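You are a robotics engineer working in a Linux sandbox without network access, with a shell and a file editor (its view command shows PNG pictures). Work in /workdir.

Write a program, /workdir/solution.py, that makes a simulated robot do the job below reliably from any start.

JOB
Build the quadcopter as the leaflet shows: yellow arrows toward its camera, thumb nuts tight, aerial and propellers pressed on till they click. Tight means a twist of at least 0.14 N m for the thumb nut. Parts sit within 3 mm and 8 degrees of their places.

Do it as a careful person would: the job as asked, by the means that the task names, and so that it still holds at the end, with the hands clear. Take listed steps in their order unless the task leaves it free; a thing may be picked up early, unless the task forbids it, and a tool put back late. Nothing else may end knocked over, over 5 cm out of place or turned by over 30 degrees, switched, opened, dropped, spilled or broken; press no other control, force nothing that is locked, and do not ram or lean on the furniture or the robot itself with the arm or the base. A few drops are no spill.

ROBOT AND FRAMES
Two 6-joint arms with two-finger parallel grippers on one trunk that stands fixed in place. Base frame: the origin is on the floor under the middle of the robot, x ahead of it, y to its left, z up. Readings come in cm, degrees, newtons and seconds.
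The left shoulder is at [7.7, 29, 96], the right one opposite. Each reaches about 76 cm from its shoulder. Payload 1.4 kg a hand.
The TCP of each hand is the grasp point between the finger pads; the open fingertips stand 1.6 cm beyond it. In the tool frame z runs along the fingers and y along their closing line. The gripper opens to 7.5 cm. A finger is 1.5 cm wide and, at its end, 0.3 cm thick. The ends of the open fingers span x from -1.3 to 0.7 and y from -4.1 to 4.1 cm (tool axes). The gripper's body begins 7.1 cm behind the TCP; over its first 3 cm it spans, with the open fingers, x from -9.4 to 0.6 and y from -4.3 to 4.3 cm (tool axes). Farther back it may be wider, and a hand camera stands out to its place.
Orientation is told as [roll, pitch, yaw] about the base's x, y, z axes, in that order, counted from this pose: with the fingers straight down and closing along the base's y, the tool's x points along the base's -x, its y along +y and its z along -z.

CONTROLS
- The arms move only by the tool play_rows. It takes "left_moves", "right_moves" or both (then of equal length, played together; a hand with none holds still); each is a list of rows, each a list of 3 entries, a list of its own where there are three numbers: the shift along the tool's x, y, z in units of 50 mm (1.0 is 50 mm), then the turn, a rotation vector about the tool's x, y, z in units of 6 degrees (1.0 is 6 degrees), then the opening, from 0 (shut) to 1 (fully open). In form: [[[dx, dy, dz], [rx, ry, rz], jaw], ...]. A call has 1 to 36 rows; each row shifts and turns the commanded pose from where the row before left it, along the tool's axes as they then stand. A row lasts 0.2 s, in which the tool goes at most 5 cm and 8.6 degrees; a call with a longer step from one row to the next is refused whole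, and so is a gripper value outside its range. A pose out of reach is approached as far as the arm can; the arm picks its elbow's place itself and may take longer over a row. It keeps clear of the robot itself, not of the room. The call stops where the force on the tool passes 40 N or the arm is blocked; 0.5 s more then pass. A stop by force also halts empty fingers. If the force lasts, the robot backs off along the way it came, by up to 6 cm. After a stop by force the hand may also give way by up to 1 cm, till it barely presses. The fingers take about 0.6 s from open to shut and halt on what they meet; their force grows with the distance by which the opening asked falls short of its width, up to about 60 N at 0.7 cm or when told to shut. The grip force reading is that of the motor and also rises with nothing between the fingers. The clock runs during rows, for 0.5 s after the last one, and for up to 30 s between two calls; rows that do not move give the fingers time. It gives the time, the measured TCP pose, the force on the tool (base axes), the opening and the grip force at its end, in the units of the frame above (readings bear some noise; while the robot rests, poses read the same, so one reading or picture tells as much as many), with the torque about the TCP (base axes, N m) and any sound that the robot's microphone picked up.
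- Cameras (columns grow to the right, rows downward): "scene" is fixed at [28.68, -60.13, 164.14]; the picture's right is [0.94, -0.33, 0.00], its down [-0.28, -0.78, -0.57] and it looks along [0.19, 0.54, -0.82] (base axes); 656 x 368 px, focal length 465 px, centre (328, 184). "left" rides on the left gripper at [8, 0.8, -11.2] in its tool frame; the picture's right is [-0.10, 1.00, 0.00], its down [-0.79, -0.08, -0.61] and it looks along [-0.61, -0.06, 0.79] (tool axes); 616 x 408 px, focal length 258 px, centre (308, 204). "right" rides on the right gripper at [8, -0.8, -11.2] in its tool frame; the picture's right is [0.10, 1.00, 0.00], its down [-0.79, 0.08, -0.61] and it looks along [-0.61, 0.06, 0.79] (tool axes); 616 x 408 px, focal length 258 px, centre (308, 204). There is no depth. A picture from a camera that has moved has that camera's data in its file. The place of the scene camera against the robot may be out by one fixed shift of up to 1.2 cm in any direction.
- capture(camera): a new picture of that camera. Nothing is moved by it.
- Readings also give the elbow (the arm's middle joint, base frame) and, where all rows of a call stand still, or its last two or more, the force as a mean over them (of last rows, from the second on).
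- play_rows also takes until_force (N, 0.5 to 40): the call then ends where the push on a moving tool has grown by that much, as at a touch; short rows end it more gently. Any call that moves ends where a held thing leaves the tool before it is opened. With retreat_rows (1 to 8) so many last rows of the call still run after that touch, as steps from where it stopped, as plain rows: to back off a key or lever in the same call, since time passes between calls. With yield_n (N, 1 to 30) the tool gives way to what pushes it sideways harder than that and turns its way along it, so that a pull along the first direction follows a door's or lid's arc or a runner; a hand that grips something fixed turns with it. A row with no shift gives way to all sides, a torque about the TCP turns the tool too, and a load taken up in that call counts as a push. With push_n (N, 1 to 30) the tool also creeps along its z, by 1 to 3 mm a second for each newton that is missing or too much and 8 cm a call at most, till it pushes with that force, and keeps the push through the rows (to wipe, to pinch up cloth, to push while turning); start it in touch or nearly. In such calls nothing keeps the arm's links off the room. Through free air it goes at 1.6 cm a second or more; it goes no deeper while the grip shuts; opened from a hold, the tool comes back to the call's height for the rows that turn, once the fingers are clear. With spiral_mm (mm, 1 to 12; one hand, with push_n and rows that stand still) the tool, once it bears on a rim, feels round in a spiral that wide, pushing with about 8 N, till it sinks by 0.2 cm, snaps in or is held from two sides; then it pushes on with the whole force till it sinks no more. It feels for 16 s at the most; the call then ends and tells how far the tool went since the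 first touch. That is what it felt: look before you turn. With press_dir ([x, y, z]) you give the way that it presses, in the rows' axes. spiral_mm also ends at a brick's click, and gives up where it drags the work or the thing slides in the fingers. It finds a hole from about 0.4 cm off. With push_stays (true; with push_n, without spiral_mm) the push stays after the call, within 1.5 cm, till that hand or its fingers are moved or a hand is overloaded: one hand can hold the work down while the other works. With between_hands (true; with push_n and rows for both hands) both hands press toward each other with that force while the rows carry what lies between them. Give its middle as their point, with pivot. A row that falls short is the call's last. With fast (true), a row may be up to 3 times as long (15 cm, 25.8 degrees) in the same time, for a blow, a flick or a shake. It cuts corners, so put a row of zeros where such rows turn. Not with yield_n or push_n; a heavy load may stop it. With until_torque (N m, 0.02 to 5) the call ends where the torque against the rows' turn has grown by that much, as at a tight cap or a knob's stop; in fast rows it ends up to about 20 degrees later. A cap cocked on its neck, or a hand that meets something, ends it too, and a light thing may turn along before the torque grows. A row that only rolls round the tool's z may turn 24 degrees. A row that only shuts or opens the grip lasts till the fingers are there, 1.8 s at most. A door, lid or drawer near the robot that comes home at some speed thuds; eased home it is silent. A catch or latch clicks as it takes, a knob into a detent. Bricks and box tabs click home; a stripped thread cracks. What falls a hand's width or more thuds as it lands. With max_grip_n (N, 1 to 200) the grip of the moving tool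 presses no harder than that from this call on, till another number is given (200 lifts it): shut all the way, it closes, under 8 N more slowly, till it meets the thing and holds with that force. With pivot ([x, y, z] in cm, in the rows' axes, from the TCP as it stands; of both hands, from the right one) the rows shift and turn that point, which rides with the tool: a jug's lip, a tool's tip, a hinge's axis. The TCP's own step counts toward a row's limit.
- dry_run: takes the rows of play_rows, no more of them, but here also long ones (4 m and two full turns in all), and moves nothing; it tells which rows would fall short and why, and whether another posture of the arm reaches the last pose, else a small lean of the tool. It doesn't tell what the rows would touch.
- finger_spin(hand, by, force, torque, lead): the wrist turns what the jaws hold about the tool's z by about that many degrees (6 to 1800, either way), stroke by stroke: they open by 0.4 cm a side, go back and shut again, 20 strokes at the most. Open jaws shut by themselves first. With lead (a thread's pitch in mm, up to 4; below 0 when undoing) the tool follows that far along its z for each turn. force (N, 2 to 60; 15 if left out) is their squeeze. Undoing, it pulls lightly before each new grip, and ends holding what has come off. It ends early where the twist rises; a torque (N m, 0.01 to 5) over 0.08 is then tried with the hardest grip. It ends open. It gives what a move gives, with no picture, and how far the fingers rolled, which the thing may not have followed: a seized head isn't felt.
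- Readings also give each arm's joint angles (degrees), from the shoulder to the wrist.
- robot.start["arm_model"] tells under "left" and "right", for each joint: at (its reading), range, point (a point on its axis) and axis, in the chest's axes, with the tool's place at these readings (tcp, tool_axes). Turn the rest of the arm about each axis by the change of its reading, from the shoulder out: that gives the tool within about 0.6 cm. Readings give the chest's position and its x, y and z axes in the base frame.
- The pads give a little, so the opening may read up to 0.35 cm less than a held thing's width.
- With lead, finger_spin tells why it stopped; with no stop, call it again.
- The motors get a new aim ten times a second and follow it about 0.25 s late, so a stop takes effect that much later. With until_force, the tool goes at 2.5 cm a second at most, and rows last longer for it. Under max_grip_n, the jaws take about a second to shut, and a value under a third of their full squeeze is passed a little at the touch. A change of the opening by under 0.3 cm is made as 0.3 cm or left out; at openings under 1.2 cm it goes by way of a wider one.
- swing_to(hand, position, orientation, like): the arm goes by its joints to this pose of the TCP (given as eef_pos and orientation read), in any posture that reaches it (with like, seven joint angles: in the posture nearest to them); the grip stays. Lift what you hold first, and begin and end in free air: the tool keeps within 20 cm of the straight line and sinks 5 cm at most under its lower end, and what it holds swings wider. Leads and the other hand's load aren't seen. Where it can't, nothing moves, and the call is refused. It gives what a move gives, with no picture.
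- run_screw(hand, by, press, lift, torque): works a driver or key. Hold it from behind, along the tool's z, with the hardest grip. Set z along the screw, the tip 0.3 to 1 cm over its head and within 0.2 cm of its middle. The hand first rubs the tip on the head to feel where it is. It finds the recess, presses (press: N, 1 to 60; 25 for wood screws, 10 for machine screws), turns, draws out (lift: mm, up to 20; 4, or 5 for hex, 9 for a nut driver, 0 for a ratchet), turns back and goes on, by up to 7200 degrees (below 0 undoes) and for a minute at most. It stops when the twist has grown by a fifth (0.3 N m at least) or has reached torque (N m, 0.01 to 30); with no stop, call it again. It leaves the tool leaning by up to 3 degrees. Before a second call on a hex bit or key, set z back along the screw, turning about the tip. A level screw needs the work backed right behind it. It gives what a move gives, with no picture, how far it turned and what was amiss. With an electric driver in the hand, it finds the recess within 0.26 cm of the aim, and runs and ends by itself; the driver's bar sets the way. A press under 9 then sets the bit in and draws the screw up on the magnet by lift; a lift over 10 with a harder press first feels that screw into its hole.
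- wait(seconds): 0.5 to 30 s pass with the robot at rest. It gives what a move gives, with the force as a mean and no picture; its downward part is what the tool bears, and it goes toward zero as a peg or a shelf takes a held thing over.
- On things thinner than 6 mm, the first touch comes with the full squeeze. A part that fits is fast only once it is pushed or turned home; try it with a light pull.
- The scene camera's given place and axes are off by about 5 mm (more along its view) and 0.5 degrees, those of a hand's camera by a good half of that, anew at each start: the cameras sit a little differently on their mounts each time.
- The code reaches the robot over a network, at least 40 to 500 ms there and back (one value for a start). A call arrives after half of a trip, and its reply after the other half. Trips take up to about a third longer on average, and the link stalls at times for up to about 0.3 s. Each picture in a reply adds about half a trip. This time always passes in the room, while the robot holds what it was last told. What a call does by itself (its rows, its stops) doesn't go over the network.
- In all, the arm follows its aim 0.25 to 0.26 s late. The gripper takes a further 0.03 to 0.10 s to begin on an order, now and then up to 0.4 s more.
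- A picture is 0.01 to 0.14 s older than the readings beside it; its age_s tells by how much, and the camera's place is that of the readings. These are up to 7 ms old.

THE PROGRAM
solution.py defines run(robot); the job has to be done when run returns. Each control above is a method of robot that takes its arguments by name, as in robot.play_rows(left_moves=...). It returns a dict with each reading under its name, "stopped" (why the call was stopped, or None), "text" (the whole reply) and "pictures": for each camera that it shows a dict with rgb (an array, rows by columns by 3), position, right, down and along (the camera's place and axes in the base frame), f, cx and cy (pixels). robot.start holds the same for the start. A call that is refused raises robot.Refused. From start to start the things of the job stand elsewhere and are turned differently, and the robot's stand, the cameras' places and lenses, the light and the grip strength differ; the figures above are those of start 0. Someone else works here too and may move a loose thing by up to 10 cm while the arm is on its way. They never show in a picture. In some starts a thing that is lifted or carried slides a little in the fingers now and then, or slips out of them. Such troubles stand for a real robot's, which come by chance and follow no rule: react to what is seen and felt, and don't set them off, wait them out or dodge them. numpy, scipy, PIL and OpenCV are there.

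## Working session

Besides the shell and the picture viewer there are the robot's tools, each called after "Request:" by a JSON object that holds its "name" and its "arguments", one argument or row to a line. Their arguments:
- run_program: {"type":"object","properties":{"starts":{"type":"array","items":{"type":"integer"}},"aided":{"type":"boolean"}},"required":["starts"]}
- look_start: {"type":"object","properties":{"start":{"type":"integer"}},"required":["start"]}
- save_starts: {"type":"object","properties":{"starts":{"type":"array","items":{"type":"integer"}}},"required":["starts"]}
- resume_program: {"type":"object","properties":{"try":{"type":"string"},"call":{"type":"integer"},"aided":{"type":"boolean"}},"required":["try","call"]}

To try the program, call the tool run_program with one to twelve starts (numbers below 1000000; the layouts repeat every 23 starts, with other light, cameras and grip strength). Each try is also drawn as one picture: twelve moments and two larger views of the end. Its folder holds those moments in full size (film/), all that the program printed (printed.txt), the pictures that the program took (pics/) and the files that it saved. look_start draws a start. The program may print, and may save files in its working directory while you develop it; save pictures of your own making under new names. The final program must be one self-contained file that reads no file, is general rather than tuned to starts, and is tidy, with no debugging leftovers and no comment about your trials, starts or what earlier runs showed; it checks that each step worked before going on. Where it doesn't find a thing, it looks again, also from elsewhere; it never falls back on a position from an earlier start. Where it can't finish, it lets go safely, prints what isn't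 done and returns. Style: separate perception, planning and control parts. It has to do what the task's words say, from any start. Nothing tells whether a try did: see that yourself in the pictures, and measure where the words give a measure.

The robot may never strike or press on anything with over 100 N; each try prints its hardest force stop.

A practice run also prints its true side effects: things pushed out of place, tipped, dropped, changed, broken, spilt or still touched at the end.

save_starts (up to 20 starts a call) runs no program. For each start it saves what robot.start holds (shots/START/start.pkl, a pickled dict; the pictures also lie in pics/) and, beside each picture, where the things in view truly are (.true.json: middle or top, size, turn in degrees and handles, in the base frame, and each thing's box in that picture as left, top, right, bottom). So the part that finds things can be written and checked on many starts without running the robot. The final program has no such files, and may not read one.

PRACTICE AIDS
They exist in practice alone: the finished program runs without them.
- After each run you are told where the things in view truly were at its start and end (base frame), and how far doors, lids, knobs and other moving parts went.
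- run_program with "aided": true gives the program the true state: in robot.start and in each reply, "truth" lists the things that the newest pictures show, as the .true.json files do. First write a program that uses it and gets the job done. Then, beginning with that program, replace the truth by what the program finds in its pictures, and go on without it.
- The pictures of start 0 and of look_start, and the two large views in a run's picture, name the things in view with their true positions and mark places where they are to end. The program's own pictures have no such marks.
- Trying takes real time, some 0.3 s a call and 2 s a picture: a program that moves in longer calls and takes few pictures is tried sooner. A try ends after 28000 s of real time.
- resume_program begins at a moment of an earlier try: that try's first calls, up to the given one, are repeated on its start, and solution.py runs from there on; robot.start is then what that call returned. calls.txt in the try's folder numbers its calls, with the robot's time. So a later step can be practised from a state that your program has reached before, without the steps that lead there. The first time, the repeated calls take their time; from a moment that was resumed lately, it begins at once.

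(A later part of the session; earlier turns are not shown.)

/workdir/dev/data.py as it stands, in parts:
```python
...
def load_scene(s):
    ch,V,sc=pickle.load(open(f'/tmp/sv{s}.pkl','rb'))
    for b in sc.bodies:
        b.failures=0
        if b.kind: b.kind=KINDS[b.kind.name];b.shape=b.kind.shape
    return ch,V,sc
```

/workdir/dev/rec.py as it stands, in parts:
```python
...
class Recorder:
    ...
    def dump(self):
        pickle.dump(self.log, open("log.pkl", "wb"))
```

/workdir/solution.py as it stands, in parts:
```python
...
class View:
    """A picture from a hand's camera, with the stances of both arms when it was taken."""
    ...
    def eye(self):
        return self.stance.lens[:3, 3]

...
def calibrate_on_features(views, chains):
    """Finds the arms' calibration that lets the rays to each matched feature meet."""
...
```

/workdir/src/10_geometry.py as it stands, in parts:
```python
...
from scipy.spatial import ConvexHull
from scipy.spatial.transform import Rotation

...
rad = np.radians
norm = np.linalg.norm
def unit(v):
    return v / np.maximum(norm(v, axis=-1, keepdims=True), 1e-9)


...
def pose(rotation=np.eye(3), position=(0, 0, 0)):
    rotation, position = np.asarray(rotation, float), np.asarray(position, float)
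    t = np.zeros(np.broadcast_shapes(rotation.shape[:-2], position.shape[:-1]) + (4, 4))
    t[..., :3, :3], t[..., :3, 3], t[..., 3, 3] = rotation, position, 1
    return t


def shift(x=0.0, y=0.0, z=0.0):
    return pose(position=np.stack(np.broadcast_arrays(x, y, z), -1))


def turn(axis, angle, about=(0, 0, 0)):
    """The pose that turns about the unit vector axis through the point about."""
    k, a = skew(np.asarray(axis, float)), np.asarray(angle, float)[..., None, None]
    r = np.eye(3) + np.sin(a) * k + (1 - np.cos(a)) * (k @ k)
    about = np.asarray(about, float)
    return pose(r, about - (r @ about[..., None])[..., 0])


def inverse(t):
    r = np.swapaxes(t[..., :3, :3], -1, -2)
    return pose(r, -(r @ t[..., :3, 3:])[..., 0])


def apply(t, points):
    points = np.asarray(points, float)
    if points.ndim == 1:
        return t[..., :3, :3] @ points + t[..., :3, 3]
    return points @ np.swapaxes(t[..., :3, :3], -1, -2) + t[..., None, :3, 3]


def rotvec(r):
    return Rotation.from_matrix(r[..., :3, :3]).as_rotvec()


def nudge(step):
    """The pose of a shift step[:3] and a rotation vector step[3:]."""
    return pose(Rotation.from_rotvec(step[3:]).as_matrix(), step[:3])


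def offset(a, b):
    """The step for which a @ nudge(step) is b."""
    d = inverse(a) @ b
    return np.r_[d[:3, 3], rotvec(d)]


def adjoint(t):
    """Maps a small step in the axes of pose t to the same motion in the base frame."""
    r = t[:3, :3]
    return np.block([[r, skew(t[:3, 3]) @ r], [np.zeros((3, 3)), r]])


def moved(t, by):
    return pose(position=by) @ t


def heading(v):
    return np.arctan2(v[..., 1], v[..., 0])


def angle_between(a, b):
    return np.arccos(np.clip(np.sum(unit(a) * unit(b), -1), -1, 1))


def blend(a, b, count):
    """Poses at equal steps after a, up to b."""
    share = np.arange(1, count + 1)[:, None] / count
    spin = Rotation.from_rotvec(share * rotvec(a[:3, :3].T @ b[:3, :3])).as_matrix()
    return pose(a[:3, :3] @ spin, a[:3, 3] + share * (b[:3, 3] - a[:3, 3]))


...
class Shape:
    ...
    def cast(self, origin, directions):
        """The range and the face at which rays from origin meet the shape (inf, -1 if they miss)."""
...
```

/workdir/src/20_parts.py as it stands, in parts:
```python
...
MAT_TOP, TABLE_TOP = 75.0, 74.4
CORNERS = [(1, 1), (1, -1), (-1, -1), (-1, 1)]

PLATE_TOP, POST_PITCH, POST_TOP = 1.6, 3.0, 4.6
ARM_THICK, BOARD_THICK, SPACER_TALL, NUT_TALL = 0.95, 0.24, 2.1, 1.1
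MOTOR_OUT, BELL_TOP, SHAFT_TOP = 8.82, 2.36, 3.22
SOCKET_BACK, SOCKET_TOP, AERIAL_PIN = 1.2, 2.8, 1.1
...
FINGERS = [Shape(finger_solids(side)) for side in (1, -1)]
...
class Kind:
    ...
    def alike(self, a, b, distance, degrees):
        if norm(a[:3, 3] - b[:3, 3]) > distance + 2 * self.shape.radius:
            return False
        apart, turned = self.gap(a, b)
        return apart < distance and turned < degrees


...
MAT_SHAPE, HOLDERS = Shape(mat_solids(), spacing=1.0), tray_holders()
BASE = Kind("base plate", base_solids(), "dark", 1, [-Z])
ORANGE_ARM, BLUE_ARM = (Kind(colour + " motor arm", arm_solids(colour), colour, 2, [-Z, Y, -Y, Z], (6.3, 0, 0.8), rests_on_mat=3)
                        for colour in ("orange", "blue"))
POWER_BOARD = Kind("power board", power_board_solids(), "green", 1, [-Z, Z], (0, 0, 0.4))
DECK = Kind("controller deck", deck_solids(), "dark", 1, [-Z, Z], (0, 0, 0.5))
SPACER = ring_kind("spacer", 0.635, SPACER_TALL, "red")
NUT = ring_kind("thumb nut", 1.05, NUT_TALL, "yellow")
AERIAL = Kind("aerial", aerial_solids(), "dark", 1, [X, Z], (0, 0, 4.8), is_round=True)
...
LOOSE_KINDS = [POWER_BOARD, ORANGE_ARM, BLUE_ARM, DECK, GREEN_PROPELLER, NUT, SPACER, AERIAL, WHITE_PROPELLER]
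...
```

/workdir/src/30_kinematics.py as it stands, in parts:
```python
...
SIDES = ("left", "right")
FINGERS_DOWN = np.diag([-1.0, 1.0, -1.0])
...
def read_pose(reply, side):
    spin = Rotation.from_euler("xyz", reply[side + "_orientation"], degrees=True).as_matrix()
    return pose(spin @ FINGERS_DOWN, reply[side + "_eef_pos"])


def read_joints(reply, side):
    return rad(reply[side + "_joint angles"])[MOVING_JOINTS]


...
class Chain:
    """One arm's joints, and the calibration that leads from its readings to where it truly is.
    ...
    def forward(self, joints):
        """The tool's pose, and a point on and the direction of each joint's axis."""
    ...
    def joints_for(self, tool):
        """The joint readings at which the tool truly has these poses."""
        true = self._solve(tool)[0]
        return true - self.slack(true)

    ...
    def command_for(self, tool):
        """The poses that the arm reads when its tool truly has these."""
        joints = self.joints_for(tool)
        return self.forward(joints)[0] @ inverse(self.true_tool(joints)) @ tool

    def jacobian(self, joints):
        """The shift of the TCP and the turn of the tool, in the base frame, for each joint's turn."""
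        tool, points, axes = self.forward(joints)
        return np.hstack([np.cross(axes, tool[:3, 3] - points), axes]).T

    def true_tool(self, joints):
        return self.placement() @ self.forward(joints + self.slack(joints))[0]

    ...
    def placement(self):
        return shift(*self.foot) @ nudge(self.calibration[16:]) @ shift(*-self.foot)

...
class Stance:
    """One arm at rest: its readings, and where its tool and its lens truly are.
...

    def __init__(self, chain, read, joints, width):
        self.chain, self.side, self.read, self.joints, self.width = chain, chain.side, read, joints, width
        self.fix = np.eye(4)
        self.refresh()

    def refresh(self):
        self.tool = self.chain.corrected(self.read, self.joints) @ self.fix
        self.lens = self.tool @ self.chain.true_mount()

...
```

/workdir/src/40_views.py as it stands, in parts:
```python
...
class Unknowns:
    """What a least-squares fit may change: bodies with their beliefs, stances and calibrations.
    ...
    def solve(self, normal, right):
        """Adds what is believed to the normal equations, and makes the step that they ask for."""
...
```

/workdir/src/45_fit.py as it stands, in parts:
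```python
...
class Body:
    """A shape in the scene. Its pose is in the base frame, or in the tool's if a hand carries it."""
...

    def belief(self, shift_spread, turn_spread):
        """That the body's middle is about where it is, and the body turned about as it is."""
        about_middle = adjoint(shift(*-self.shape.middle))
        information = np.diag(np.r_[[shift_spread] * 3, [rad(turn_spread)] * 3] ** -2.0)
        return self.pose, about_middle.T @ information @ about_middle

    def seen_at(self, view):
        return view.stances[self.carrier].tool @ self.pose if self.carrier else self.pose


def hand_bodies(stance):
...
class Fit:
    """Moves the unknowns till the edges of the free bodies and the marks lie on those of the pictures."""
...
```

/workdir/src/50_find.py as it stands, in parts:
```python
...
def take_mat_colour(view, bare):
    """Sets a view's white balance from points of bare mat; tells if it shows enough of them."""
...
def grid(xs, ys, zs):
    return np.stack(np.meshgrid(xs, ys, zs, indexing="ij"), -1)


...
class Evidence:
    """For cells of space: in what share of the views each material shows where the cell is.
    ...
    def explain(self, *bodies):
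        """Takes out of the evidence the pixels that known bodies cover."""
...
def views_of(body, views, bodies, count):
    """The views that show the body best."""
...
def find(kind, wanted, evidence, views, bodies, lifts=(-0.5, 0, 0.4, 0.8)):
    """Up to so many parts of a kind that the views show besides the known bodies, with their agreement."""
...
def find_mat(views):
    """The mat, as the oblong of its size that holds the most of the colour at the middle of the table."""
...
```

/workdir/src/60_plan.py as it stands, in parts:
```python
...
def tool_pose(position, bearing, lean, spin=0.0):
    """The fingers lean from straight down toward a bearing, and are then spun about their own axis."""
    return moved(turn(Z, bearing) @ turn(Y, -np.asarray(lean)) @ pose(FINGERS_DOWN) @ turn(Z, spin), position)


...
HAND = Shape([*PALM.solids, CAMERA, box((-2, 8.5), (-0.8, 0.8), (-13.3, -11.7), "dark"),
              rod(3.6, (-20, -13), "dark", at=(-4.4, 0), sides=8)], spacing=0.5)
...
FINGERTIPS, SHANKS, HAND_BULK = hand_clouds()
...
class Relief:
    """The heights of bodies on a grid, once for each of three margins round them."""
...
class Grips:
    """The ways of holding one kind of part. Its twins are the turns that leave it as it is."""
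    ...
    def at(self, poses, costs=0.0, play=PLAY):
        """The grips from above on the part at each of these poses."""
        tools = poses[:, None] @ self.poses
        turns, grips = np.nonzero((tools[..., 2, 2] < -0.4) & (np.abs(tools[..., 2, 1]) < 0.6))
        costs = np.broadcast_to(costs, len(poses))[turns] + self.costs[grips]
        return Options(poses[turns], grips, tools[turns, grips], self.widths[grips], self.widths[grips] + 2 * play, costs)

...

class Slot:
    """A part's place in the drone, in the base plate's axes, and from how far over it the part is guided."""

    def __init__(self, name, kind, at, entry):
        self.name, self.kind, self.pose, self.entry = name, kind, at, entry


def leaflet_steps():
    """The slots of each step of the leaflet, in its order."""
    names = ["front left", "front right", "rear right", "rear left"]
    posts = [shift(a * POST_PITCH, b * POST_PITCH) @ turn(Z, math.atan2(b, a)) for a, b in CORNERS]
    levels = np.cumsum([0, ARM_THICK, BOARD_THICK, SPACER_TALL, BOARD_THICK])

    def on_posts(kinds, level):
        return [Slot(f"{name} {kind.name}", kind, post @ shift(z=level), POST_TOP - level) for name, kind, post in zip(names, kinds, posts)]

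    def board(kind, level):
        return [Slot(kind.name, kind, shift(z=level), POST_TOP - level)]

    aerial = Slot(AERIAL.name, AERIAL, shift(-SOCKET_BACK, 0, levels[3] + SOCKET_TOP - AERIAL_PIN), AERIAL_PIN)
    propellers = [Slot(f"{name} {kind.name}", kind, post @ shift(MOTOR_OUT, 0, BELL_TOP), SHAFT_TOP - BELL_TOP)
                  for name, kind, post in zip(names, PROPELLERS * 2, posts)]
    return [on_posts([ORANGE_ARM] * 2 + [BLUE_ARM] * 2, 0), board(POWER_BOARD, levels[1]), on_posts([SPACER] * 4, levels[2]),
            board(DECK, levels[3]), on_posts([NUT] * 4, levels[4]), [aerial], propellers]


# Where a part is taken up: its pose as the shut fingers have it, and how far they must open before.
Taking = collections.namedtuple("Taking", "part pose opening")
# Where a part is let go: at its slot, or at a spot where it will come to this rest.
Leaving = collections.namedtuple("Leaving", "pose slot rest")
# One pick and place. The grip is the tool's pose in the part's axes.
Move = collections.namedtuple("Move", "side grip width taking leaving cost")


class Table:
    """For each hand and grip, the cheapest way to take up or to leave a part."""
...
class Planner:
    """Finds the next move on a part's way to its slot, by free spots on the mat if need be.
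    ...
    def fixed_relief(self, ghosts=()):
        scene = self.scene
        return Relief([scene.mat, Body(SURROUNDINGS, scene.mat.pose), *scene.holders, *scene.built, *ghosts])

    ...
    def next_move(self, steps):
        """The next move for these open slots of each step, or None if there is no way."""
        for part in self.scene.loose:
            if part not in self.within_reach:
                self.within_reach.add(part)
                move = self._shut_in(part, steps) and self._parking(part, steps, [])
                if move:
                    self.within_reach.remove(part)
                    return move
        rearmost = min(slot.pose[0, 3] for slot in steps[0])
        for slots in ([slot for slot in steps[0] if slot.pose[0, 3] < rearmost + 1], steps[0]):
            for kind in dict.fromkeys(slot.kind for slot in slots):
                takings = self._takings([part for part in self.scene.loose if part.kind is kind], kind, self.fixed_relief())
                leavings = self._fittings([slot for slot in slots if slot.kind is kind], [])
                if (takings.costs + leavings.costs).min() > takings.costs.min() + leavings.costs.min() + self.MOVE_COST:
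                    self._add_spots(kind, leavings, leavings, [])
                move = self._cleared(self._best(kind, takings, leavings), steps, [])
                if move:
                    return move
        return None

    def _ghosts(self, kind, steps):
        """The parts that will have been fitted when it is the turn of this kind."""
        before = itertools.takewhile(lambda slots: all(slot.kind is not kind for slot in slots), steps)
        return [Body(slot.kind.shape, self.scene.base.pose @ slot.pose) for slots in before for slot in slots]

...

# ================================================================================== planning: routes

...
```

```bash
cd /workdir; python3 - <<'E'
p='/workdir/src/45_fit.py';s=open(p).read()
a=s.index("    def belief(");b=s.index("    def seen_at")
s=s[:a]+'''    def belief(self, shift_spread, turn_spread):
        """That the body's middle is about where it is, and the body turned about as it is.

        The spreads are in cm and degrees, for all or for each of the axes in which the pose is given.
        """
        rates = adjoint(pose(self.pose[:3, :3]) @ shift(*-self.shape.middle))
        information = np.diag(np.r_[np.ones(3) * shift_spread, np.ones(3) * rad(turn_spread)] ** -2.0)
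        return self.pose, rates.T @ information @ rates

'''+s[b:]
open(p,'w').write(s)

p='/workdir/src/30_kinematics.py';s=open(p).read()
s=s.replace('''    def __init__(self, chain, read, joints, width):
        self.chain, self.side, self.read, self.joints, self.width = chain, chain.side, read, joints, width
        self.fix = np.eye(4)
''','''    def __init__(self, chain, read, joints, width, fix=np.eye(4)):
        self.chain, self.side, self.read, self.joints, self.width, self.fix = chain, chain.side, read, joints, width, fix
''')
open(p,'w').write(s)

p='/workdir/src/60_plan.py';s=open(p).read()
a=s.index("class Slot:");b=s.index("# Where a part is taken up")
s=s[:a]+s[b:]
s=s.replace("self.scene.base.pose @ slot.pose","slot.goal").replace('''        rearmost = min(slot.pose[0, 3] for slot in steps[0])
        for slots in ([slot for slot in steps[0] if slot.pose[0, 3] < rearmost + 1], steps[0]):''','''        farthest = max(slot.goal[0, 3] for slot in steps[0])
        for slots in ([slot for slot in steps[0] if slot.goal[0, 3] > farthest - 3], steps[0]):''')
a=s.index("# ================================================================================== planning: routes")
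s=s[:a]+'''# ================================================================================= planning: routes

# Balls round the hand and the wrist: x, y, z and radius in the tool's axes.
HAND_BALLS = np.array([(0, 0, 0, 1.9), (-1, 2.5, -1, 2.7), (-1, -2.5, -1, 2.7), (-3, 0, -4.5, 5.2), (-4.4, 0, -8, 6),
                       (-4.4, 0, -13, 4), (-4.4, 0, -17, 5), (8.6, 0, -12, 2.7), (3.5, 0, -12.5, 2.2)])
FOREARM_RADIUS, ARMS_APART = 4.5, 2.5
# Left hand's stations for the survey: x, y, z, and bearing, lean and spin in degrees.
SURVEY = [(60, 40, 92, -30, 30, 45), (54, 48, 88, -30, 15, 45), (48, 48, 88, 0, 0, 90), (36, 48, 88, -30, 30, 0),
          (42, 32, 88, 30, 15, -45), (60, 32, 92, 30, 30, 0), (54, 24, 92, 0, 15, 0), (42, 24, 88, 0, -10, 0),
          (36, 0, 92, 0, 15, 0), (48, 0, 92, -30, 15, 90), (54, 8, 92, -30, 15, 90), (60, 24, 92, -30, 15, 90)]


def survey_stations(side):
    """The right hand goes round the mirrored stations half a round later, which keeps the hands apart."""
    stations = np.array(SURVEY, float)
    if side == "right":
        stations = np.roll(stations * [1, -1, 1, -1, 1, -1], len(stations) // 2, axis=0)
    return tool_pose(stations[:, :3], *rad(stations[:, 3:].T))


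def home_pose(chain):
    return tool_pose((44, 40 * chain.sign, 96), 0, rad(15))


def paced(route, speed=1.0):
    """Thins a dense route out to one pose a row, easing in and out."""
    shifts = norm(np.diff(route[:, :3, 3], axis=0), axis=1) / 4.0
    turns = norm(rotvec(inverse(route[:-1]) @ route[1:]), axis=1) / rad(8)
    effort = np.r_[0, np.cumsum(np.maximum(shifts, turns))] / speed
    count = math.ceil(effort[-1] + 1.9)
    rates = np.minimum(np.minimum(np.arange(1, count + 1) * 0.35, (np.arange(count, 0, -1) - 0.6) * 0.35), 1)
    return route[np.minimum(np.searchsorted(effort, np.cumsum(rates) / rates.sum() * effort[-1]), len(route) - 1)]


def route_between(chain, start, goal, relief, load):
    """Rows of poses from start to goal: straight up, over the relief by even turns of the joints, straight down.

    The load holds the points of what is carried, in the tool's axes.
    """
    points = np.vstack([FINGERTIPS, SHANKS, HAND_BULK, np.c_[load, np.zeros(len(load))]])
    for level in np.arange(min(start[2, 3], goal[2, 3]), MAT_TOP + 30, 1.5):
        ends = np.array([moved(at, max(level - at[2, 3], 0) * Z) for at in (start, goal)])
        swing = chain.true_tool(np.linspace(*chain.joints_for(ends), 120))
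        away = np.minimum(*(norm(swing[:, :3, 3] - at[:3, 3], axis=1) + 5 * angle_between(swing[:, :3, 0], at[:3, 0]) for at in ends))
        gaps = np.minimum(*(relief.gaps(swing, points, [2], width)[0] for width in (0, 7.5)))
        if np.all(gaps > np.minimum(1 + 0.5 * away, 3)):
            break
    return paced(np.concatenate([[start], blend(start, ends[0], 40), swing[1:-1], blend(ends[1], goal, 40)]))


def arm_balls(chain, tools):
    """Balls round the forearm and the hand for each of these poses."""
    points = apply(chain.placement(), chain.forward(chain.joints_for(tools))[1])
    forearm = points[:, 2:3] + np.linspace(0, 1, 5)[:, None] * (points[:, 3:4] - points[:, 2:3])
    return np.concatenate([apply(tools, HAND_BALLS[:, :3]), forearm], 1), np.r_[HAND_BALLS[:, 3], [FOREARM_RADIUS] * 5]


def arm_gaps(chain, tools, other_chain, other_tools):
    """The gap between the two arms for each pair of their poses."""
    (a, radii), (b, other_radii) = arm_balls(chain, tools), arm_balls(other_chain, other_tools)
    distances = cdist(a.reshape(-1, 3), b.reshape(-1, 3)).reshape(*a.shape[:2], *b.shape[:2])
    return (distances - radii[:, None, None] - other_radii).min((1, 3))


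def staggered(chains, routes):
    """The two routes with one of them delayed as little as keeps the arms apart, or None if nothing does."""
    gaps = arm_gaps(chains[0], routes[0], chains[1], routes[1])
    clear = ndimage.minimum_filter(gaps, 3, mode="nearest") >= min(ARMS_APART, gaps[0, 0] - 0.7, gaps[-1, -1] - 0.7)
    lengths = np.array(gaps.shape)
    delays = [np.array([max(-k, 0), max(k, 0)]) for k in range(-lengths[1] - 1, lengths[0] + 2)]
    for delay in sorted(delays, key=lambda delay: ((lengths + delay).max(), delay.sum())):
        rows = np.clip(np.arange((lengths + delay).max())[:, None] - delay, 0, lengths - 1)
        if clear[rows[:, 0], rows[:, 1]].all():
            return [route[own] for route, own in zip(routes, rows.T)]
    return None


def watch_pose(chain, present, point, other_chain, other_tools, other_width, relief, built):
    """A pose from which an idle hand's camera sees a point well, and from the side of the other hand's view."""
    random, count = np.random.default_rng(0), 5000
    bearings = heading(point - chain.foot) + random.uniform(-1.3, 1.3, count)
    lenses = tool_pose((0, 0, 0), bearings, random.uniform(-0.2, 0.9, count), random.uniform(-1.5, 1.5, count)) @ chain.mount
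    sights = (lenses[:, :3, :3] @ unit(random.uniform([-0.75, -0.5, 1], [0.75, -0.22, 1], (count, 3)))[..., None])[..., 0]
    distances = random.uniform(15, 30, count)
    lenses[:, :3, 3] = point - distances[:, None] * sights
    tools, own_sight = lenses @ inverse(chain.mount), unit(point - (other_tools[0] @ other_chain.mount)[:3, 3])
    sideways = unit(np.cross(own_sight, Z))
    merits = np.abs(sights @ sideways) + 0.3 * (1 + sights[:, 2]) - distances / 25 - norm(tools[:, :3, 3] - present[:3, 3], axis=1) / 150
    rows = np.flatnonzero((chain.room(tools) > 2) & (sights[:, 2] < -0.2) & (sights[:, 2] > -0.8))
    rows = rows[relief.gaps(tools[rows], np.vstack([FINGERTIPS, HAND_BULK]), [2], 7.5)[0] > 3]
    rows = rows[arm_gaps(chain, tools[rows], other_chain, other_tools).min(1) > ARMS_APART + 1.5] if len(rows) else rows
    if not len(rows):
        return None
    marks = point + np.array([(0.7 * a, 0.7 * b, z) for a, b in CORNERS for z in (0, 1)] + [(0, 0, 0.2)] * 4)
    eyes = np.repeat(lenses[rows, :3, 3], len(marks), 0)
    towards = np.tile(marks, (len(rows), 1)) - eyes
    hidden = np.zeros(len(eyes), bool)
    fingers = [Body(shape, other_tools[0] @ shift(y=side * other_width / 2)) for shape, side in zip(FINGERS, (1, -1))]
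    for body in [Body(HAND, other_tools[0]), *fingers, *built]:
        hidden |= body.shape.cast(apply(inverse(body.pose), eyes), unit(towards) @ body.pose[:3, :3])[0] < norm(towards, axis=1) - 0.9
    return tools[rows[np.argmax(merits[rows] - 2 * hidden.reshape(len(rows), -1).mean(1))]]
'''
open(p,'w').write(s)
p='/workdir/src/10_geometry.py';s=open(p).read()
s=s.replace("from scipy.spatial.transform","from scipy.spatial.distance import cdist\nfrom scipy.spatial.transform");open(p,'w').write(s)

p='/workdir/src/20_parts.py';s=open(p).read()
s=s.replace("PLATE_TOP, POST_PITCH, POST_TOP = 1.6,","PLATE_TOP, POST_PITCH, POST_TOP = 1.6,")
s+='''

class Slot:
    """A part's place in the drone, in the axes of the part that bears it, and how far it slides on to get there."""

    def __init__(self, name, kind, host, at, entry):
        self.name, self.kind, self.host, self.pose, self.entry, self.part = name, kind, host, at, entry, None

    @property
    def goal(self):
        return (self.host.part.pose if self.host.part else self.host.goal) @ self.pose


def leaflet_steps(base):
    """The slots of each step of the leaflet, in its order, for the base plate that the pictures show."""
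    plate = Slot(BASE.name, BASE, None, None, 0)
    plate.part = base
    corners = ["front left", "front right", "rear right", "rear left"]
    posts = [shift(a * POST_PITCH, b * POST_PITCH) @ turn(Z, math.atan2(b, a)) for a, b in CORNERS]
    levels = np.cumsum([0, ARM_THICK, BOARD_THICK, SPACER_TALL, BOARD_THICK])

    def on_posts(kinds, level):
        return [Slot(f"{corner} {kind.name}", kind, plate, post @ shift(z=level), POST_TOP - level)
                for corner, kind, post in zip(corners, kinds, posts)]

    def board(kind, level):
        return Slot(kind.name, kind, plate, shift(z=level), POST_TOP - level)

    arms, deck = on_posts([ORANGE_ARM] * 2 + [BLUE_ARM] * 2, 0), board(DECK, levels[3])
    aerial = Slot(AERIAL.name, AERIAL, deck, shift(-SOCKET_BACK, 0, SOCKET_TOP - AERIAL_PIN), AERIAL_PIN)
    propellers = [Slot(f"{corner} {kind.name}", kind, arm, shift(MOTOR_OUT, 0, BELL_TOP), SHAFT_TOP - BELL_TOP)
                  for corner, kind, arm in zip(corners, PROPELLERS * 2, arms)]
    return [arms, [board(POWER_BOARD, levels[1])], on_posts([SPACER] * 4, levels[2]), [deck],
            on_posts([NUT] * 4, levels[4]), [aerial], propellers]
'''
open(p,'w').write(s)
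E
cat > src/55_scene.py <<'E'


class Scene:
    """What the pictures have shown: the mat and its holders, the drone so far, and the loose and carried parts."""

    def __init__(self, views, chains):
        self.chains = list(chains.values())
        calibrate_on_features(views, chains)
        self.mat, self.holders, self.built, self.loose, self.carried = find_mat(views), [], [], [], []
        self.bare = grid(np.arange(-16, 17.0), np.arange(-41, 42.0), [0]).reshape(-1, 3)
        self.mat_colours = {}
        self.balance(views)
        Fit(views, self.bodies, Unknowns({self.mat: self.mat.belief(1.5, 2)}, [], [])).run(30, 24, 14, 8)
        self.calibrate(views, 8, 4)
        self.holders = [Body(shape, self.mat.pose @ at) for shape, at in HOLDERS]
        evidence = self.evidence(views)
        self.built = [body for _, body in find(BASE, 1, evidence, views, self.bodies, lifts=[0])]
        evidence.explain(*self.built)
        self.find_missing(evidence, views)
        self.calibrate(views, 4, 3)
        for base in self.built:
            base.pose = shift(*base.pose[:3, 3]) @ turn(Z, heading(base.pose[:3, 0]))

    @property
    def bodies(self):
        return [self.mat, *self.holders, *self.built, *self.loose, *self.carried]

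    def missing(self, kind):
        return kind.count - sum(body.kind is kind for body in self.bodies)

    def balance(self, views):
        """Sets the white balance of views; one that shows too little of the mat gets that of its camera's last."""
        for view in views:
            if take_mat_colour(view, apply(self.mat.pose, self.bare)):
                self.mat_colours[view.side] = view.mat_colour
            view.mat_colour = self.mat_colours.get(view.side, view.mat_colour)

    def calibrate(self, views, *reaches):
        """Fits the arms' calibration and all bodies at once, with the mat level at its height."""
        level = shift(*self.mat.pose[:2, 3], MAT_TOP) @ turn(Z, heading(self.mat.pose[:3, 0]))
        beliefs = {body: body.belief(0.5, 10) for body in self.bodies}
        beliefs[self.mat] = level, np.diag(np.array([3, 3, 0.005, 1e-4, 1e-4, 0.1]) ** -2)
        Fit(views, self.bodies, Unknowns(beliefs, [view.stance for view in views], self.chains)).run(*reaches)

    def evidence(self, views):
        """What the views show on and round the mat, besides the bodies that are known."""
        corners = apply(self.mat.pose, self.mat.shape.corners)
        evidence = Evidence(views, (*corners.min(0)[:2] - [4, 8], MAT_TOP - 0.2), (*corners.max(0)[:2] + 8, MAT_TOP + 4.6))
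        evidence.explain(*self.bodies[1:])
        return evidence

    def find_missing(self, evidence, views):
        for kind in filter(self.missing, LOOSE_KINDS):
            for _, body in find(kind, self.missing(kind), evidence, views, self.bodies):
                self.loose.append(body)
                evidence.explain(body)

    def search(self, views):
        """Forgets the loose parts that these views don't bear out, and looks for all that are missing."""
        for part in list(self.loose):
            best = views_of(part, views, self.bodies, 4)
            if best and self.refit(part, best, 0.3) < 0.12:
                self.loose.remove(part)
        self.find_missing(self.evidence(views), views)

    def refit(self, part, views, spread):
        """Fits a lying part that is about so far from where it is believed to be; tells how well it agrees."""
        belief = part.belief((spread, spread, 0.1), (3, 3, 40 * spread / part.shape.radius))
        Fit(views, self.bodies, Unknowns({part: belief}, [], [])).run(round(4 + 25 * spread), 7, 4)
        return agreement(part, views, self.bodies)

    def measure(self, beliefs, views, *reaches):
        """Fits parts together with the stances of the arms, by the drone as it stands; tells how well each agrees."""
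        stances = [stance for view in views for stance in view.stances.values()]
        Fit(views, self.bodies, Unknowns(beliefs, stances, []), self.built).run(*reaches)
        return [agreement(part, views, self.bodies) for part in beliefs]
E
cat > src/70_control.py <<'E'


# ==================================================================================== control: arms

FULL_OPENING = 7.5


def twist_between(a, b):
    """The shift and the rotation vector from pose a to pose b, in the base frame."""
    return np.r_[b[:3, 3] - a[:3, 3], rotvec(b[:3, :3] @ a[:3, :3].T)]


def twisted(at, twist):
    return pose(Rotation.from_rotvec(twist[3:]).as_matrix() @ at[:3, :3], at[:3, 3] + twist[:3])


class Hand:
    """One arm: its newest readings, what it was last told, and the part that it holds.

    The lags tell how far each joint stays behind its command, for a turn in either sense.
    """
    USUAL_LAGS = rad([0.12, 0.35, 0.45, 0.3, 0.19, 0.19])

    def __init__(self, start, side):
        self.side, self.chain, self.opening, self.held, self.stance = side, Chain(start, side), FULL_OPENING, None, None
        self.take(start)
        self.command, self.lags = self.stance.read, np.array([-self.USUAL_LAGS, self.USUAL_LAGS])

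    @property
    def tool(self):
        return self.stance.tool

    @property
    def part_pose(self):
        return self.tool @ self.held.pose

    def take(self, reply):
        side, fix = self.side, self.stance.fix if self.stance else np.eye(4)
        self.stance = Stance(self.chain, read_pose(reply, side), read_joints(reply, side), reply[side + "_width"], fix)
        self.force, self.moment = np.array(reply[side + "_ft_force"]), np.array(reply[side + "_moment"])

    def commands_for(self, route):
        """The poses to tell the arm so that its tool truly follows the route."""
        return self.chain.command_for(route @ inverse(self.stance.fix))

    def joint_turns(self, a, b):
        return np.linalg.solve(self.chain.jacobian(self.stance.joints), twist_between(a, b))

    def led(self, target, start=None):
        """The command that makes up for the joints' friction on the way to a near target."""
        command = self.commands_for(target)
        turns = self.joint_turns(self.stance.read if start is None else self.commands_for(start), command)
        share = np.clip(0.5 + turns / (0.4 * self.USUAL_LAGS), 0, 1)
        return twisted(command, self.chain.jacobian(self.stance.joints) @ (self.lags[0] + share * (self.lags[1] - self.lags[0])))

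    def learn(self, before):
        """Takes in how far the joints have stayed behind in a slow, free move from the reading before."""
        turns, lags = self.joint_turns(before, self.stance.read), self.joint_turns(self.stance.read, self.command)
        for row, sense in enumerate((-1, 1)):
            telling = (sense * turns > 0.5 * self.USUAL_LAGS) | (sense * lags > sense * self.lags[row])
            self.lags[row] += 0.5 * telling * (np.clip(lags, -4 * self.USUAL_LAGS, 4 * self.USUAL_LAGS) - self.lags[row])


class Rig:
    """Sends rows to both hands, takes pictures and keeps the readings."""
    ROWS = 36

    def __init__(self, robot):
        self.robot, self.sounds = robot, ""
        self.hands = [Hand(robot.start, side) for side in SIDES]

    def other(self, hand):
        return self.hands[hand is self.hands[0]]

    def play(self, moves, **options):
        """Plays lists of (commanded pose, opening) for one hand or both; tells why it was stopped, if it was."""
        rows = {hand.side: self._rows(hand, steps) for hand, steps in moves.items()}
        count = max(map(len, rows.values()))
        for own in rows.values():
            own += [[[0, 0, 0], [0, 0, 0], own[-1][2]]] * (count - len(own))
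        size = math.ceil(count / math.ceil(count / self.ROWS))
        for first in range(0, count, size):
            reply = self.robot.play_rows(**{side + "_moves": own[first:first + size] for side, own in rows.items()}, **options)
            for hand in self.hands:
                hand.take(reply)
            if reply["stopped"]:
                for hand in moves:
                    hand.command = hand.stance.read
                break
        self.reply = reply
        return reply["stopped"]

    @staticmethod
    def _rows(hand, steps):
        rows = []
        for target, opening in steps:
            way = offset(hand.command, target)
            for command in blend(hand.command, target, max(1, math.ceil(max(norm(way[:3]) / 4.9, norm(way[3:]) / rad(8.5))))):
                step = offset(hand.command, command)
                rows.append([(step[:3] / 5).tolist(), (step[3:] / rad(6)).tolist(), float(min(opening / FULL_OPENING, 1))])
                hand.command, hand.opening = command, opening
        return rows

    def follow(self, routes):
        """Moves hands along routes through free air; each ends with its opening."""
        moves = {}
        for hand, (route, opening) in routes.items():
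            hand.stance.fix = np.eye(4)
            commands = hand.commands_for(route)
            moves[hand] = [(command, hand.opening if k < 2 else opening) for k, command in enumerate([*commands, commands[-1]])]
        return self.play(moves)

    def glide(self, hand, target, speed=0.8, free=True):
        """Moves a hand straight to a near target, by up to so many cm a row and easing out."""
        way, before = twist_between(hand.tool, target), hand.stance.read
        length = max(norm(way[:3]), 12 * norm(way[3:]))
        count = math.ceil(length / speed + 1.2)
        shares = 1 - (1 - np.arange(1, count + 1) / count) ** 1.6
        commands = [hand.led(twisted(hand.tool, share * way)) for share in shares]
        stopped = self.play({hand: [(command, hand.opening) for command in commands]})
        if free and not stopped:
            hand.learn(before)
        return stopped

    def settle(self, hand, target, level=0.06, height=0.12, tries=4):
        """Glides to a target till the readings put the TCP that near to it; tells whether they do."""
        for attempt in range(tries + 1):
            miss = twist_between(hand.tool, target)
            if norm(miss[:2]) < level and abs(miss[2]) < height and norm(miss[3:]) < rad(0.6):
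                return True
            if attempt == tries or self.glide(hand, target):
                return False

    def set_opening(self, hand, opening, **options):
        self.play({hand: [(hand.command, opening)]}, **options)

    def look(self, *hands):
        stances = {hand.side: hand.stance for hand in self.hands}
        return [View(self.robot.capture(camera=hand.side)["pictures"][hand.side], hand.side, stances) for hand in hands]
E
cat > src/80_job.py <<'E'


# ================================================================================= control: the job

class Builder:
    """Carries the planner's moves out, and checks each of them in the pictures and the readings."""
    HOVER = 3.0

    def __init__(self, robot):
        self.rig = Rig(robot)
        self.scene = self.planner = None
        self.steps = []

    # ---------------------------------------------------------------------------- getting about

    def relief(self):
        return self.planner.fixed_relief(self.scene.loose) if self.scene else Relief([])

    def travel(self, hand, goal, opening, other_goal=None):
        """Takes a hand to a pose through free air, and the other one to its goal, or else out of the way."""
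        other, relief = self.rig.other(hand), self.relief()
        chains, home = [hand.chain, other.chain], home_pose(other.chain)

        def route(own, start, end):
            load = apply(own.held.pose, own.held.shape.cloud) if own.held else np.zeros((0, 3))
            return route_between(own.chain, start, end, relief, load)

        own = route(hand, hand.tool, goal)
        if other_goal is None:
            choices = [other.tool[None], route(other, other.tool, home)]
        else:
            choices = [route(other, other.tool, other_goal)]
        away = route(other, other.tool, moved(home, [-12, 8 * other.chain.sign, 4]))
        choices += [np.concatenate([away, route(other, away[-1], other_goal)])] if other_goal is not None else []
        for choice in choices + [away]:
            both = staggered(chains, [own, choice])
            if both:
                moves = {hand: (both[0], opening)} | ({other: (both[1], FULL_OPENING)} if len(choice) > 1 else {})
                return not self.rig.follow(moves)
        return False

    def look(self, *hands):
        views = self.rig.look(*hands)
        self.scene.balance(views)
        return views

    def survey(self):
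        """Pictures of the whole mat from both hands."""
        views, (left, right) = [], self.rig.hands
        for goals in zip(*map(survey_stations, SIDES)):
            self.travel(left, goals[0], FULL_OPENING, goals[1])
            views += self.rig.look(left, right)
        return views

    def search(self):
        views = self.survey()
        self.scene.balance(views)
        self.scene.search(views)

    # ---------------------------------------------------------------------------------- handling

    def take(self, hand, move):
        """Grips the move's part and lifts it; tells whether the hand then holds it."""
        part, rig, scene = move.taking.part, self.rig, self.scene
        grasp, expected = inverse(part.pose) @ move.taking.pose @ move.grip, part.pose
        self.travel(hand, moved(part.pose @ grasp, self.HOVER * Z), move.taking.opening)
        views = self.look(hand)
        if scene.refit(part, views, 0.35) < 0.12:
            scene.loose.remove(part)
            return False
        if not part.kind.alike(part.pose, expected, 0.5, 8):
            return False
        rig.glide(hand, moved(part.pose @ grasp, 0.8 * Z))
        views += self.look(hand)
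        scene.refit(part, views, 0.15)
        rig.settle(hand, part.pose @ grasp, 0.1, 0.12, 3)
        miss = offset(hand.tool, part.pose @ grasp) * [1, 0, 1, 0, 1, 0]
        rig.set_opening(hand, 0)
        if abs(hand.stance.width - move.width + 0.1) > 0.35:
            part.failures += 1
            rig.set_opening(hand, move.taking.opening)
            rig.glide(hand, moved(hand.tool, self.HOVER * Z))
            return False
        scene.loose.remove(part)
        hand.held = Body(part.shape, nudge(miss) @ inverse(move.grip), hand.side, part.kind)
        scene.carried.append(hand.held)
        rig.glide(hand, moved(hand.tool, self.HOVER * Z), 1.2)
        views = self.look(hand)
        Fit(views, scene.bodies, Unknowns({hand.held: hand.held.belief(0.2, 3)}, [], [])).run(10, 6, 3)
        return True

    def let_go(self, hand, play):
        """Opens the fingers and lifts the hand off the part; returns the part as it was last held."""
        part = Body(hand.held.shape, hand.part_pose, kind=hand.held.kind)
        self.scene.carried.remove(hand.held)
        hand.held = None
        self.rig.set_opening(hand, hand.stance.width + 0.1 + 2 * play)
        self.rig.glide(hand, moved(hand.tool, self.HOVER * Z))
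        return part

    def put_down(self, hand, leaving):
        tool = leaving.pose @ inverse(hand.held.pose)
        self.travel(hand, moved(tool, self.HOVER * Z), 0)
        self.rig.glide(hand, moved(tool, 0.5 * Z))
        self.rig.settle(hand, moved(tool, 0.08 * Z), 0.25, 0.12, 2)
        part = self.let_go(hand, Grips.PLAY)
        part.pose = leaving.rest
        self.scene.loose.append(part)
        if self.scene.refit(part, self.look(hand), 0.4) < 0.12:
            self.scene.loose.remove(part)

    def align(self, hand, spread):
        """Measures with both cameras how the held part lies in the hand and stands to the drone."""
        views = self.look(*self.rig.hands)
        return self.scene.measure({hand.held: hand.held.belief(spread, 15 * spread)}, views, round(3 + 30 * spread), 5, 3)[0]

    def bring(self, hand, leaving):
        """Takes the held part to just over its slot, with the other hand's camera looking on."""
        slot, other = leaving.slot, self.rig.other(hand)
        tools = moved(leaving.pose @ inverse(hand.held.pose), np.array([slot.entry + 1.2, 0, slot.entry + 5])[:, None] * Z)
        point = apply(leaving.pose, slot.entry * Z)
        watch = watch_pose(other.chain, other.tool, point, hand.chain, tools, hand.stance.width, self.relief(), self.scene.built)
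        self.travel(hand, moved(tools[0], 1.0 * Z), 0, watch)
        self.rig.glide(hand, tools[0])

    def engage(self, hand, leaving):
        """Lowers the held part on to its post or into its socket; tells whether it has gone in."""
        slot, rig = leaving.slot, self.rig

        def aim(height):
            return moved(leaving.pose, height * Z) @ inverse(hand.held.pose)

        def height():
            return hand.part_pose[2, 3] - leaving.pose[2, 3]

        self.align(hand, 0.2)
        for attempt in range(4):
            rig.glide(hand, aim(slot.entry + 0.45))
            self.align(hand, 0.08)
            rig.settle(hand, aim(slot.entry + 0.25), 0.05, 0.15, 3)
            for told in slot.entry - np.array([0.05, 0.35, 0.65]):
                rig.glide(hand, aim(told), 0.3, free=False)
            self.align(hand, 0.08)
            if height() < slot.entry - 0.3:
                return True
            rig.glide(hand, moved(hand.tool, 0.9 * Z), free=False)
        return False

    def lower(self, hand, leaving):
        """Slides the part down to its seat."""
        for _ in range(8):
            height = hand.part_pose[2, 3] - leaving.pose[2, 3]
            if height < 0.15:
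                return True
            told = max(height - 1.2, -0.1) if height < 0.6 or height > 1.5 else height - 0.5
            self.rig.glide(hand, moved(leaving.pose, told * Z) @ inverse(hand.held.pose), 0.4, free=False)
        return False

    def fit(self, hand, leaving):
        slot = leaving.slot
        self.bring(hand, leaving)
        if self.engage(hand, leaving):
            self.lower(hand, leaving)
        part = self.let_go(hand, Grips.LEAST_PLAY)
        self.scene.built.append(part)
        self.scene.measure({part: part.belief(0.2, 3)}, self.look(*self.rig.hands), 10, 5, 3)
        slot.part = part
        return True

    # ------------------------------------------------------------------------------------ the job

    def begin(self):
        self.scene = Scene(self.survey(), {hand.side: hand.chain for hand in self.rig.hands})
        self.planner, self.steps = Planner(self.scene), leaflet_steps(self.scene.built[0])

    def open_steps(self):
        return [slots for slots in ([slot for slot in step if not slot.part] for step in self.steps) if slots]

    def advance(self):
        if any(map(self.scene.missing, LOOSE_KINDS)):
            self.search()
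        move = self.planner.next_move(self.open_steps())
        if move is None:
            return False
        hand = self.rig.hands[SIDES.index(move.side)]
        if self.take(hand, move):
            (self.fit if move.leaving.slot else self.put_down)(hand, move.leaving)
        return True
E
cat > dev/trace.py <<'E'


# ---- development only
import time as _time
np.set_printoptions(linewidth=200, suppress=True, precision=2)
_B = [None]
def _t(): return "%6.1f #%d" % (getattr(_B[0].rig, "reply", {}).get("clock", 0), len(_B[0].rig.robot.log) - 1)
def _f(T): return '(%.1f,%.1f,%.1f) L%.0f b%.0f' % (*T[:3, 3], np.degrees(np.arctan2(-T[2, 0], -T[2, 2])), np.degrees(heading(np.cross(T[:3, 1], Z))))
def _e(a, b): return np.array2string(twist_between(a, b) * [10, 10, 10, 57.3, 57.3, 57.3], precision=1)
LOG = []
def say(*a): LOG.append(_t() + " " + " ".join(map(str, a)))
def _wrap(cls, name, after=None, before=None):
    inner = getattr(cls, name)
    def call(self, *a, **k):
        state = before(self, *a, **k) if before else None
        r = inner(self, *a, **k)
        if after: after(self, r, state, *a, **k)
        return r
    setattr(cls, name, call)
_wrap(Builder, "take", lambda s, r, st, h, m: say("  taken", r, "w %.2f/%.2f" % (h.stance.width, m.width), _e(inverse(m.grip), h.held.pose) if h.held else ""),
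      lambda s, h, m: say("MOVE", m.taking.part.kind.name, m.side, _f(m.taking.pose @ m.grip), "->", _f(m.leaving.pose @ m.grip), m.leaving.slot.name if m.leaving.slot else "spot", "cost %.1f" % m.cost))
_wrap(Scene, "refit", lambda s, r, st, p, v, sp: say("    refit", p.kind.name, "%.2f" % r, _e(st, p.pose)), lambda s, p, v, sp: p.pose)
_wrap(Scene, "measure", lambda s, r, st, b, v, *re: say("    measure", np.array(r), *[_e(a, p.pose) for a, p in zip(st, b)], "fix", *[_e(np.eye(4), x.stance.fix) for x in v]), lambda s, b, v, *re: [p.pose for p in b])
_wrap(Rig, "glide", lambda s, r, st, h, t, *a, **k: say("      glide", st, "miss", _e(t, h.tool), "F", h.force, r or ""), lambda s, h, t, *a, **k: _e(h.tool, t))
_wrap(Rig, "play", lambda s, r, st, *a, **k: [say("  !!", l) for l in s.reply["text"].splitlines() if l.split(":")[0].replace("left", "").replace("right", "").strip() not in ("clock", "_eef_pos", "_orientation", "_ft_force", "_moment", "_width", "_gripper_force", "_joint angles", "_elbow", "_mean force", "chest position", "chest axes", "joints allow a turn about the tool's z of", "truth")])
_wrap(Builder, "travel", lambda s, r, st, h, g, *a: say("    travel", h.side, r, _e(g, h.tool), "other", _f(s.rig.other(h).tool)) if s.scene else None)
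_wrap(Builder, "engage", lambda s, r, st, h, l: say("  engaged", r))
_wrap(Builder, "lower", lambda s, r, st, h, l: say("  lowered", r, _e(l.pose, h.part_pose)))
_wrap(Builder, "fit", lambda s, r, st, h, l: say("FITTED", l.slot.name, r, _e(l.pose, l.slot.part.pose) if l.slot.part else ""))
_wrap(Builder, "search", lambda s, r, st: say("SEARCHED; missing", [(k.name, s.scene.missing(k)) for k in LOOSE_KINDS if s.scene.missing(k)]))
def start_number(robot):
    key = np.r_[robot.start["left_eef_pos"], robot.start["right_eef_pos"], robot.start["pictures"]["scene"]["position"]]
    return int(np.argmin(norm(np.array(START_KEYS) - key, axis=1)))
def traced(robot, body):
    robot = Recorder(robot) if not hasattr(robot, "log") else robot
    b = _B[0] = Builder(robot)
    try:
        body(b)
    except Exception:
        LOG.append(traceback.format_exc()); print(LOG[-1][-600:])
    finally:
        robot.dump(); open("trace.txt", "w").write("\n".join(LOG) + "\n")
E
python3 - <<'E'
import pickle,numpy as np
K=[]
for s in range(23):
    st=pickle.load(open(f'/workdir/shots/{s}/start.pkl','rb'));K.append(np.round(np.r_[st['left_eef_pos'],st['right_eef_pos'],st['pictures']['scene']['position']]).astype(int).tolist())
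open('/workdir/dev/keys.py','w').write('START_KEYS = '+str(K)+'\n')
E
cat > dev/x_arms.py <<'E'
def run(robot):
    def body(b):
        b.begin()
        for _ in range(4):
            if not b.advance(): say("no move"); break
    traced(robot, body)
E
cat > build.sh <<'E'
#!/bin/bash
# usage: build.sh [experiment file]  -> solution.py (with tracing if an experiment is given)
cd /workdir; mkdir -p hist
if [ -n "$1" ]; then cat src/*.py dev/rec.py dev/keys.py dev/trace.py "$@" > solution.py; else cat src/*.py > solution.py; fi
n=$(ls runs | cut -d_ -f1 | sort -n | tail -1); cp solution.py hist/$(printf %03d $((10#$n+1))).py
E
cat > dev/mock.py <<'E'
# a kinematic stand-in: the survey is replayed from the log, later pictures are blank
exec(open('/workdir/dev/env.py').read());exec(open('/workdir/dev/data.py').read())
for f in ('rec','keys','trace'): exec(open(f'/workdir/dev/{f}.py').read())
class Mock:
    class Refused(Exception): pass
    def __init__(s,n):
        s.start=pickle.load(open(f'/workdir/shots/{n}/start.pkl','rb'));s.ch={k:Chain(s.start,k) for k in SIDES}
        s.T={k:read_pose(s.start,k) for k in SIDES};s.w={k:7.5 for k in SIDES};s.clock=0;s.grip=1;s.worst=[]
    def play_rows(s,**kw):
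        d={'stopped':None,'text':''}
        for k in SIDES:
            rows=kw.get(k+'_moves',[])
            for r in rows:
                assert norm(r[0])<=1.0001 and norm(r[1])*6<=8.6 and 0<=r[2]<=1,r
                s.T[k]=s.T[k]@nudge(np.r_[np.array(r[0])*5,np.array(r[1])*rad(6)]);s.w[k]=r[2]*7.5 if r[2] else s.grip
                room=s.ch[k].room(s.T[k])
                if room<-0.5: s.worst.append((k,round(s.clock),round(float(room),1)))
            n=len(rows) if rows else locals().get('n',0)
            j=np.degrees(s.ch[k].joints_for(s.T[k]))
            d.update({k+'_eef_pos':s.T[k][:3,3].tolist(),k+'_orientation':Rotation.from_matrix(s.T[k][:3,:3]@FINGERS_DOWN).as_euler('xyz',degrees=True).tolist(),
                k+'_joint angles':np.insert(j,2,0).tolist(),k+'_width':s.w[k],k+'_ft_force':[0,0,0],k+'_moment':[0,0,0]})
        s.clock+=0.2*n+0.7;d['clock']=s.clock;return d
    def capture(s,camera):
        s.clock+=.25;p=dict(s.start['pictures'][camera]);p['rgb']=np.full_like(p['rgb'],150);return {'pictures':{camera:p}}
def mocked(n):
    m=Mock(n);b=_B[0]=Builder(Recorder(m));ch,V,sc=load_scene(n);sc.carried=[];sc.mat_colours={}
    for h in b.rig.hands: h.chain.calibration=ch[h.side].calibration;h.stance.refresh()
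    sc.chains=[h.chain for h in b.rig.hands]
    sc.built[0].pose=shift(*sc.built[0].pose[:3,3])@turn(Z,heading(sc.built[0].pose[:3,0]))
    b.scene=sc;b.planner=Planner(sc);b.steps=leaflet_steps(sc.built[0])
    return m,b
agreement=lambda *a:0.5
_take=Builder.take
def _mock_take(s,h,mv):
    s.rig.robot._r.grip=mv.width-.1;return _take(s,h,mv)
Builder.take=_mock_take
E
cat > /tmp/m1.py <<'E'
exec(open('/workdir/dev/mock.py').read())
m,b=mocked(int(sys.argv[1]));t=time.time()
b.survey();print('survey',m.clock)
for _ in range(int(sys.argv[2])):
    if not b.open_steps() or not b.advance(): break
print('\n'.join(l for l in LOG if len(sys.argv)>3 or 'MOVE' in l or 'travel' in l and 'False' in l));print(m.clock,time.time()-t,m.worst)
E
python3 /tmp/m1.py 0 3 v | cut -c1-170
```

```text
Traceback (most recent call last):
  File "/tmp/m1.py", line 2, in <module>
    m,b=mocked(int(sys.argv[1]));t=time.time()
        ~~~~~~^^^^^^^^^^^^^^^^^^
  File "<string>", line 26, in mocked
  File "<string>", line 112, in load_scene
  File "/workdir/src/55_scene.py", line 26, in bodies
    return [self.mat, *self.holders, *self.built, *self.loose, *self.carried]
                                                                ^^^^^^^^^^^^
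AttributeError: 'Scene' object has no attribute 'carried'
```

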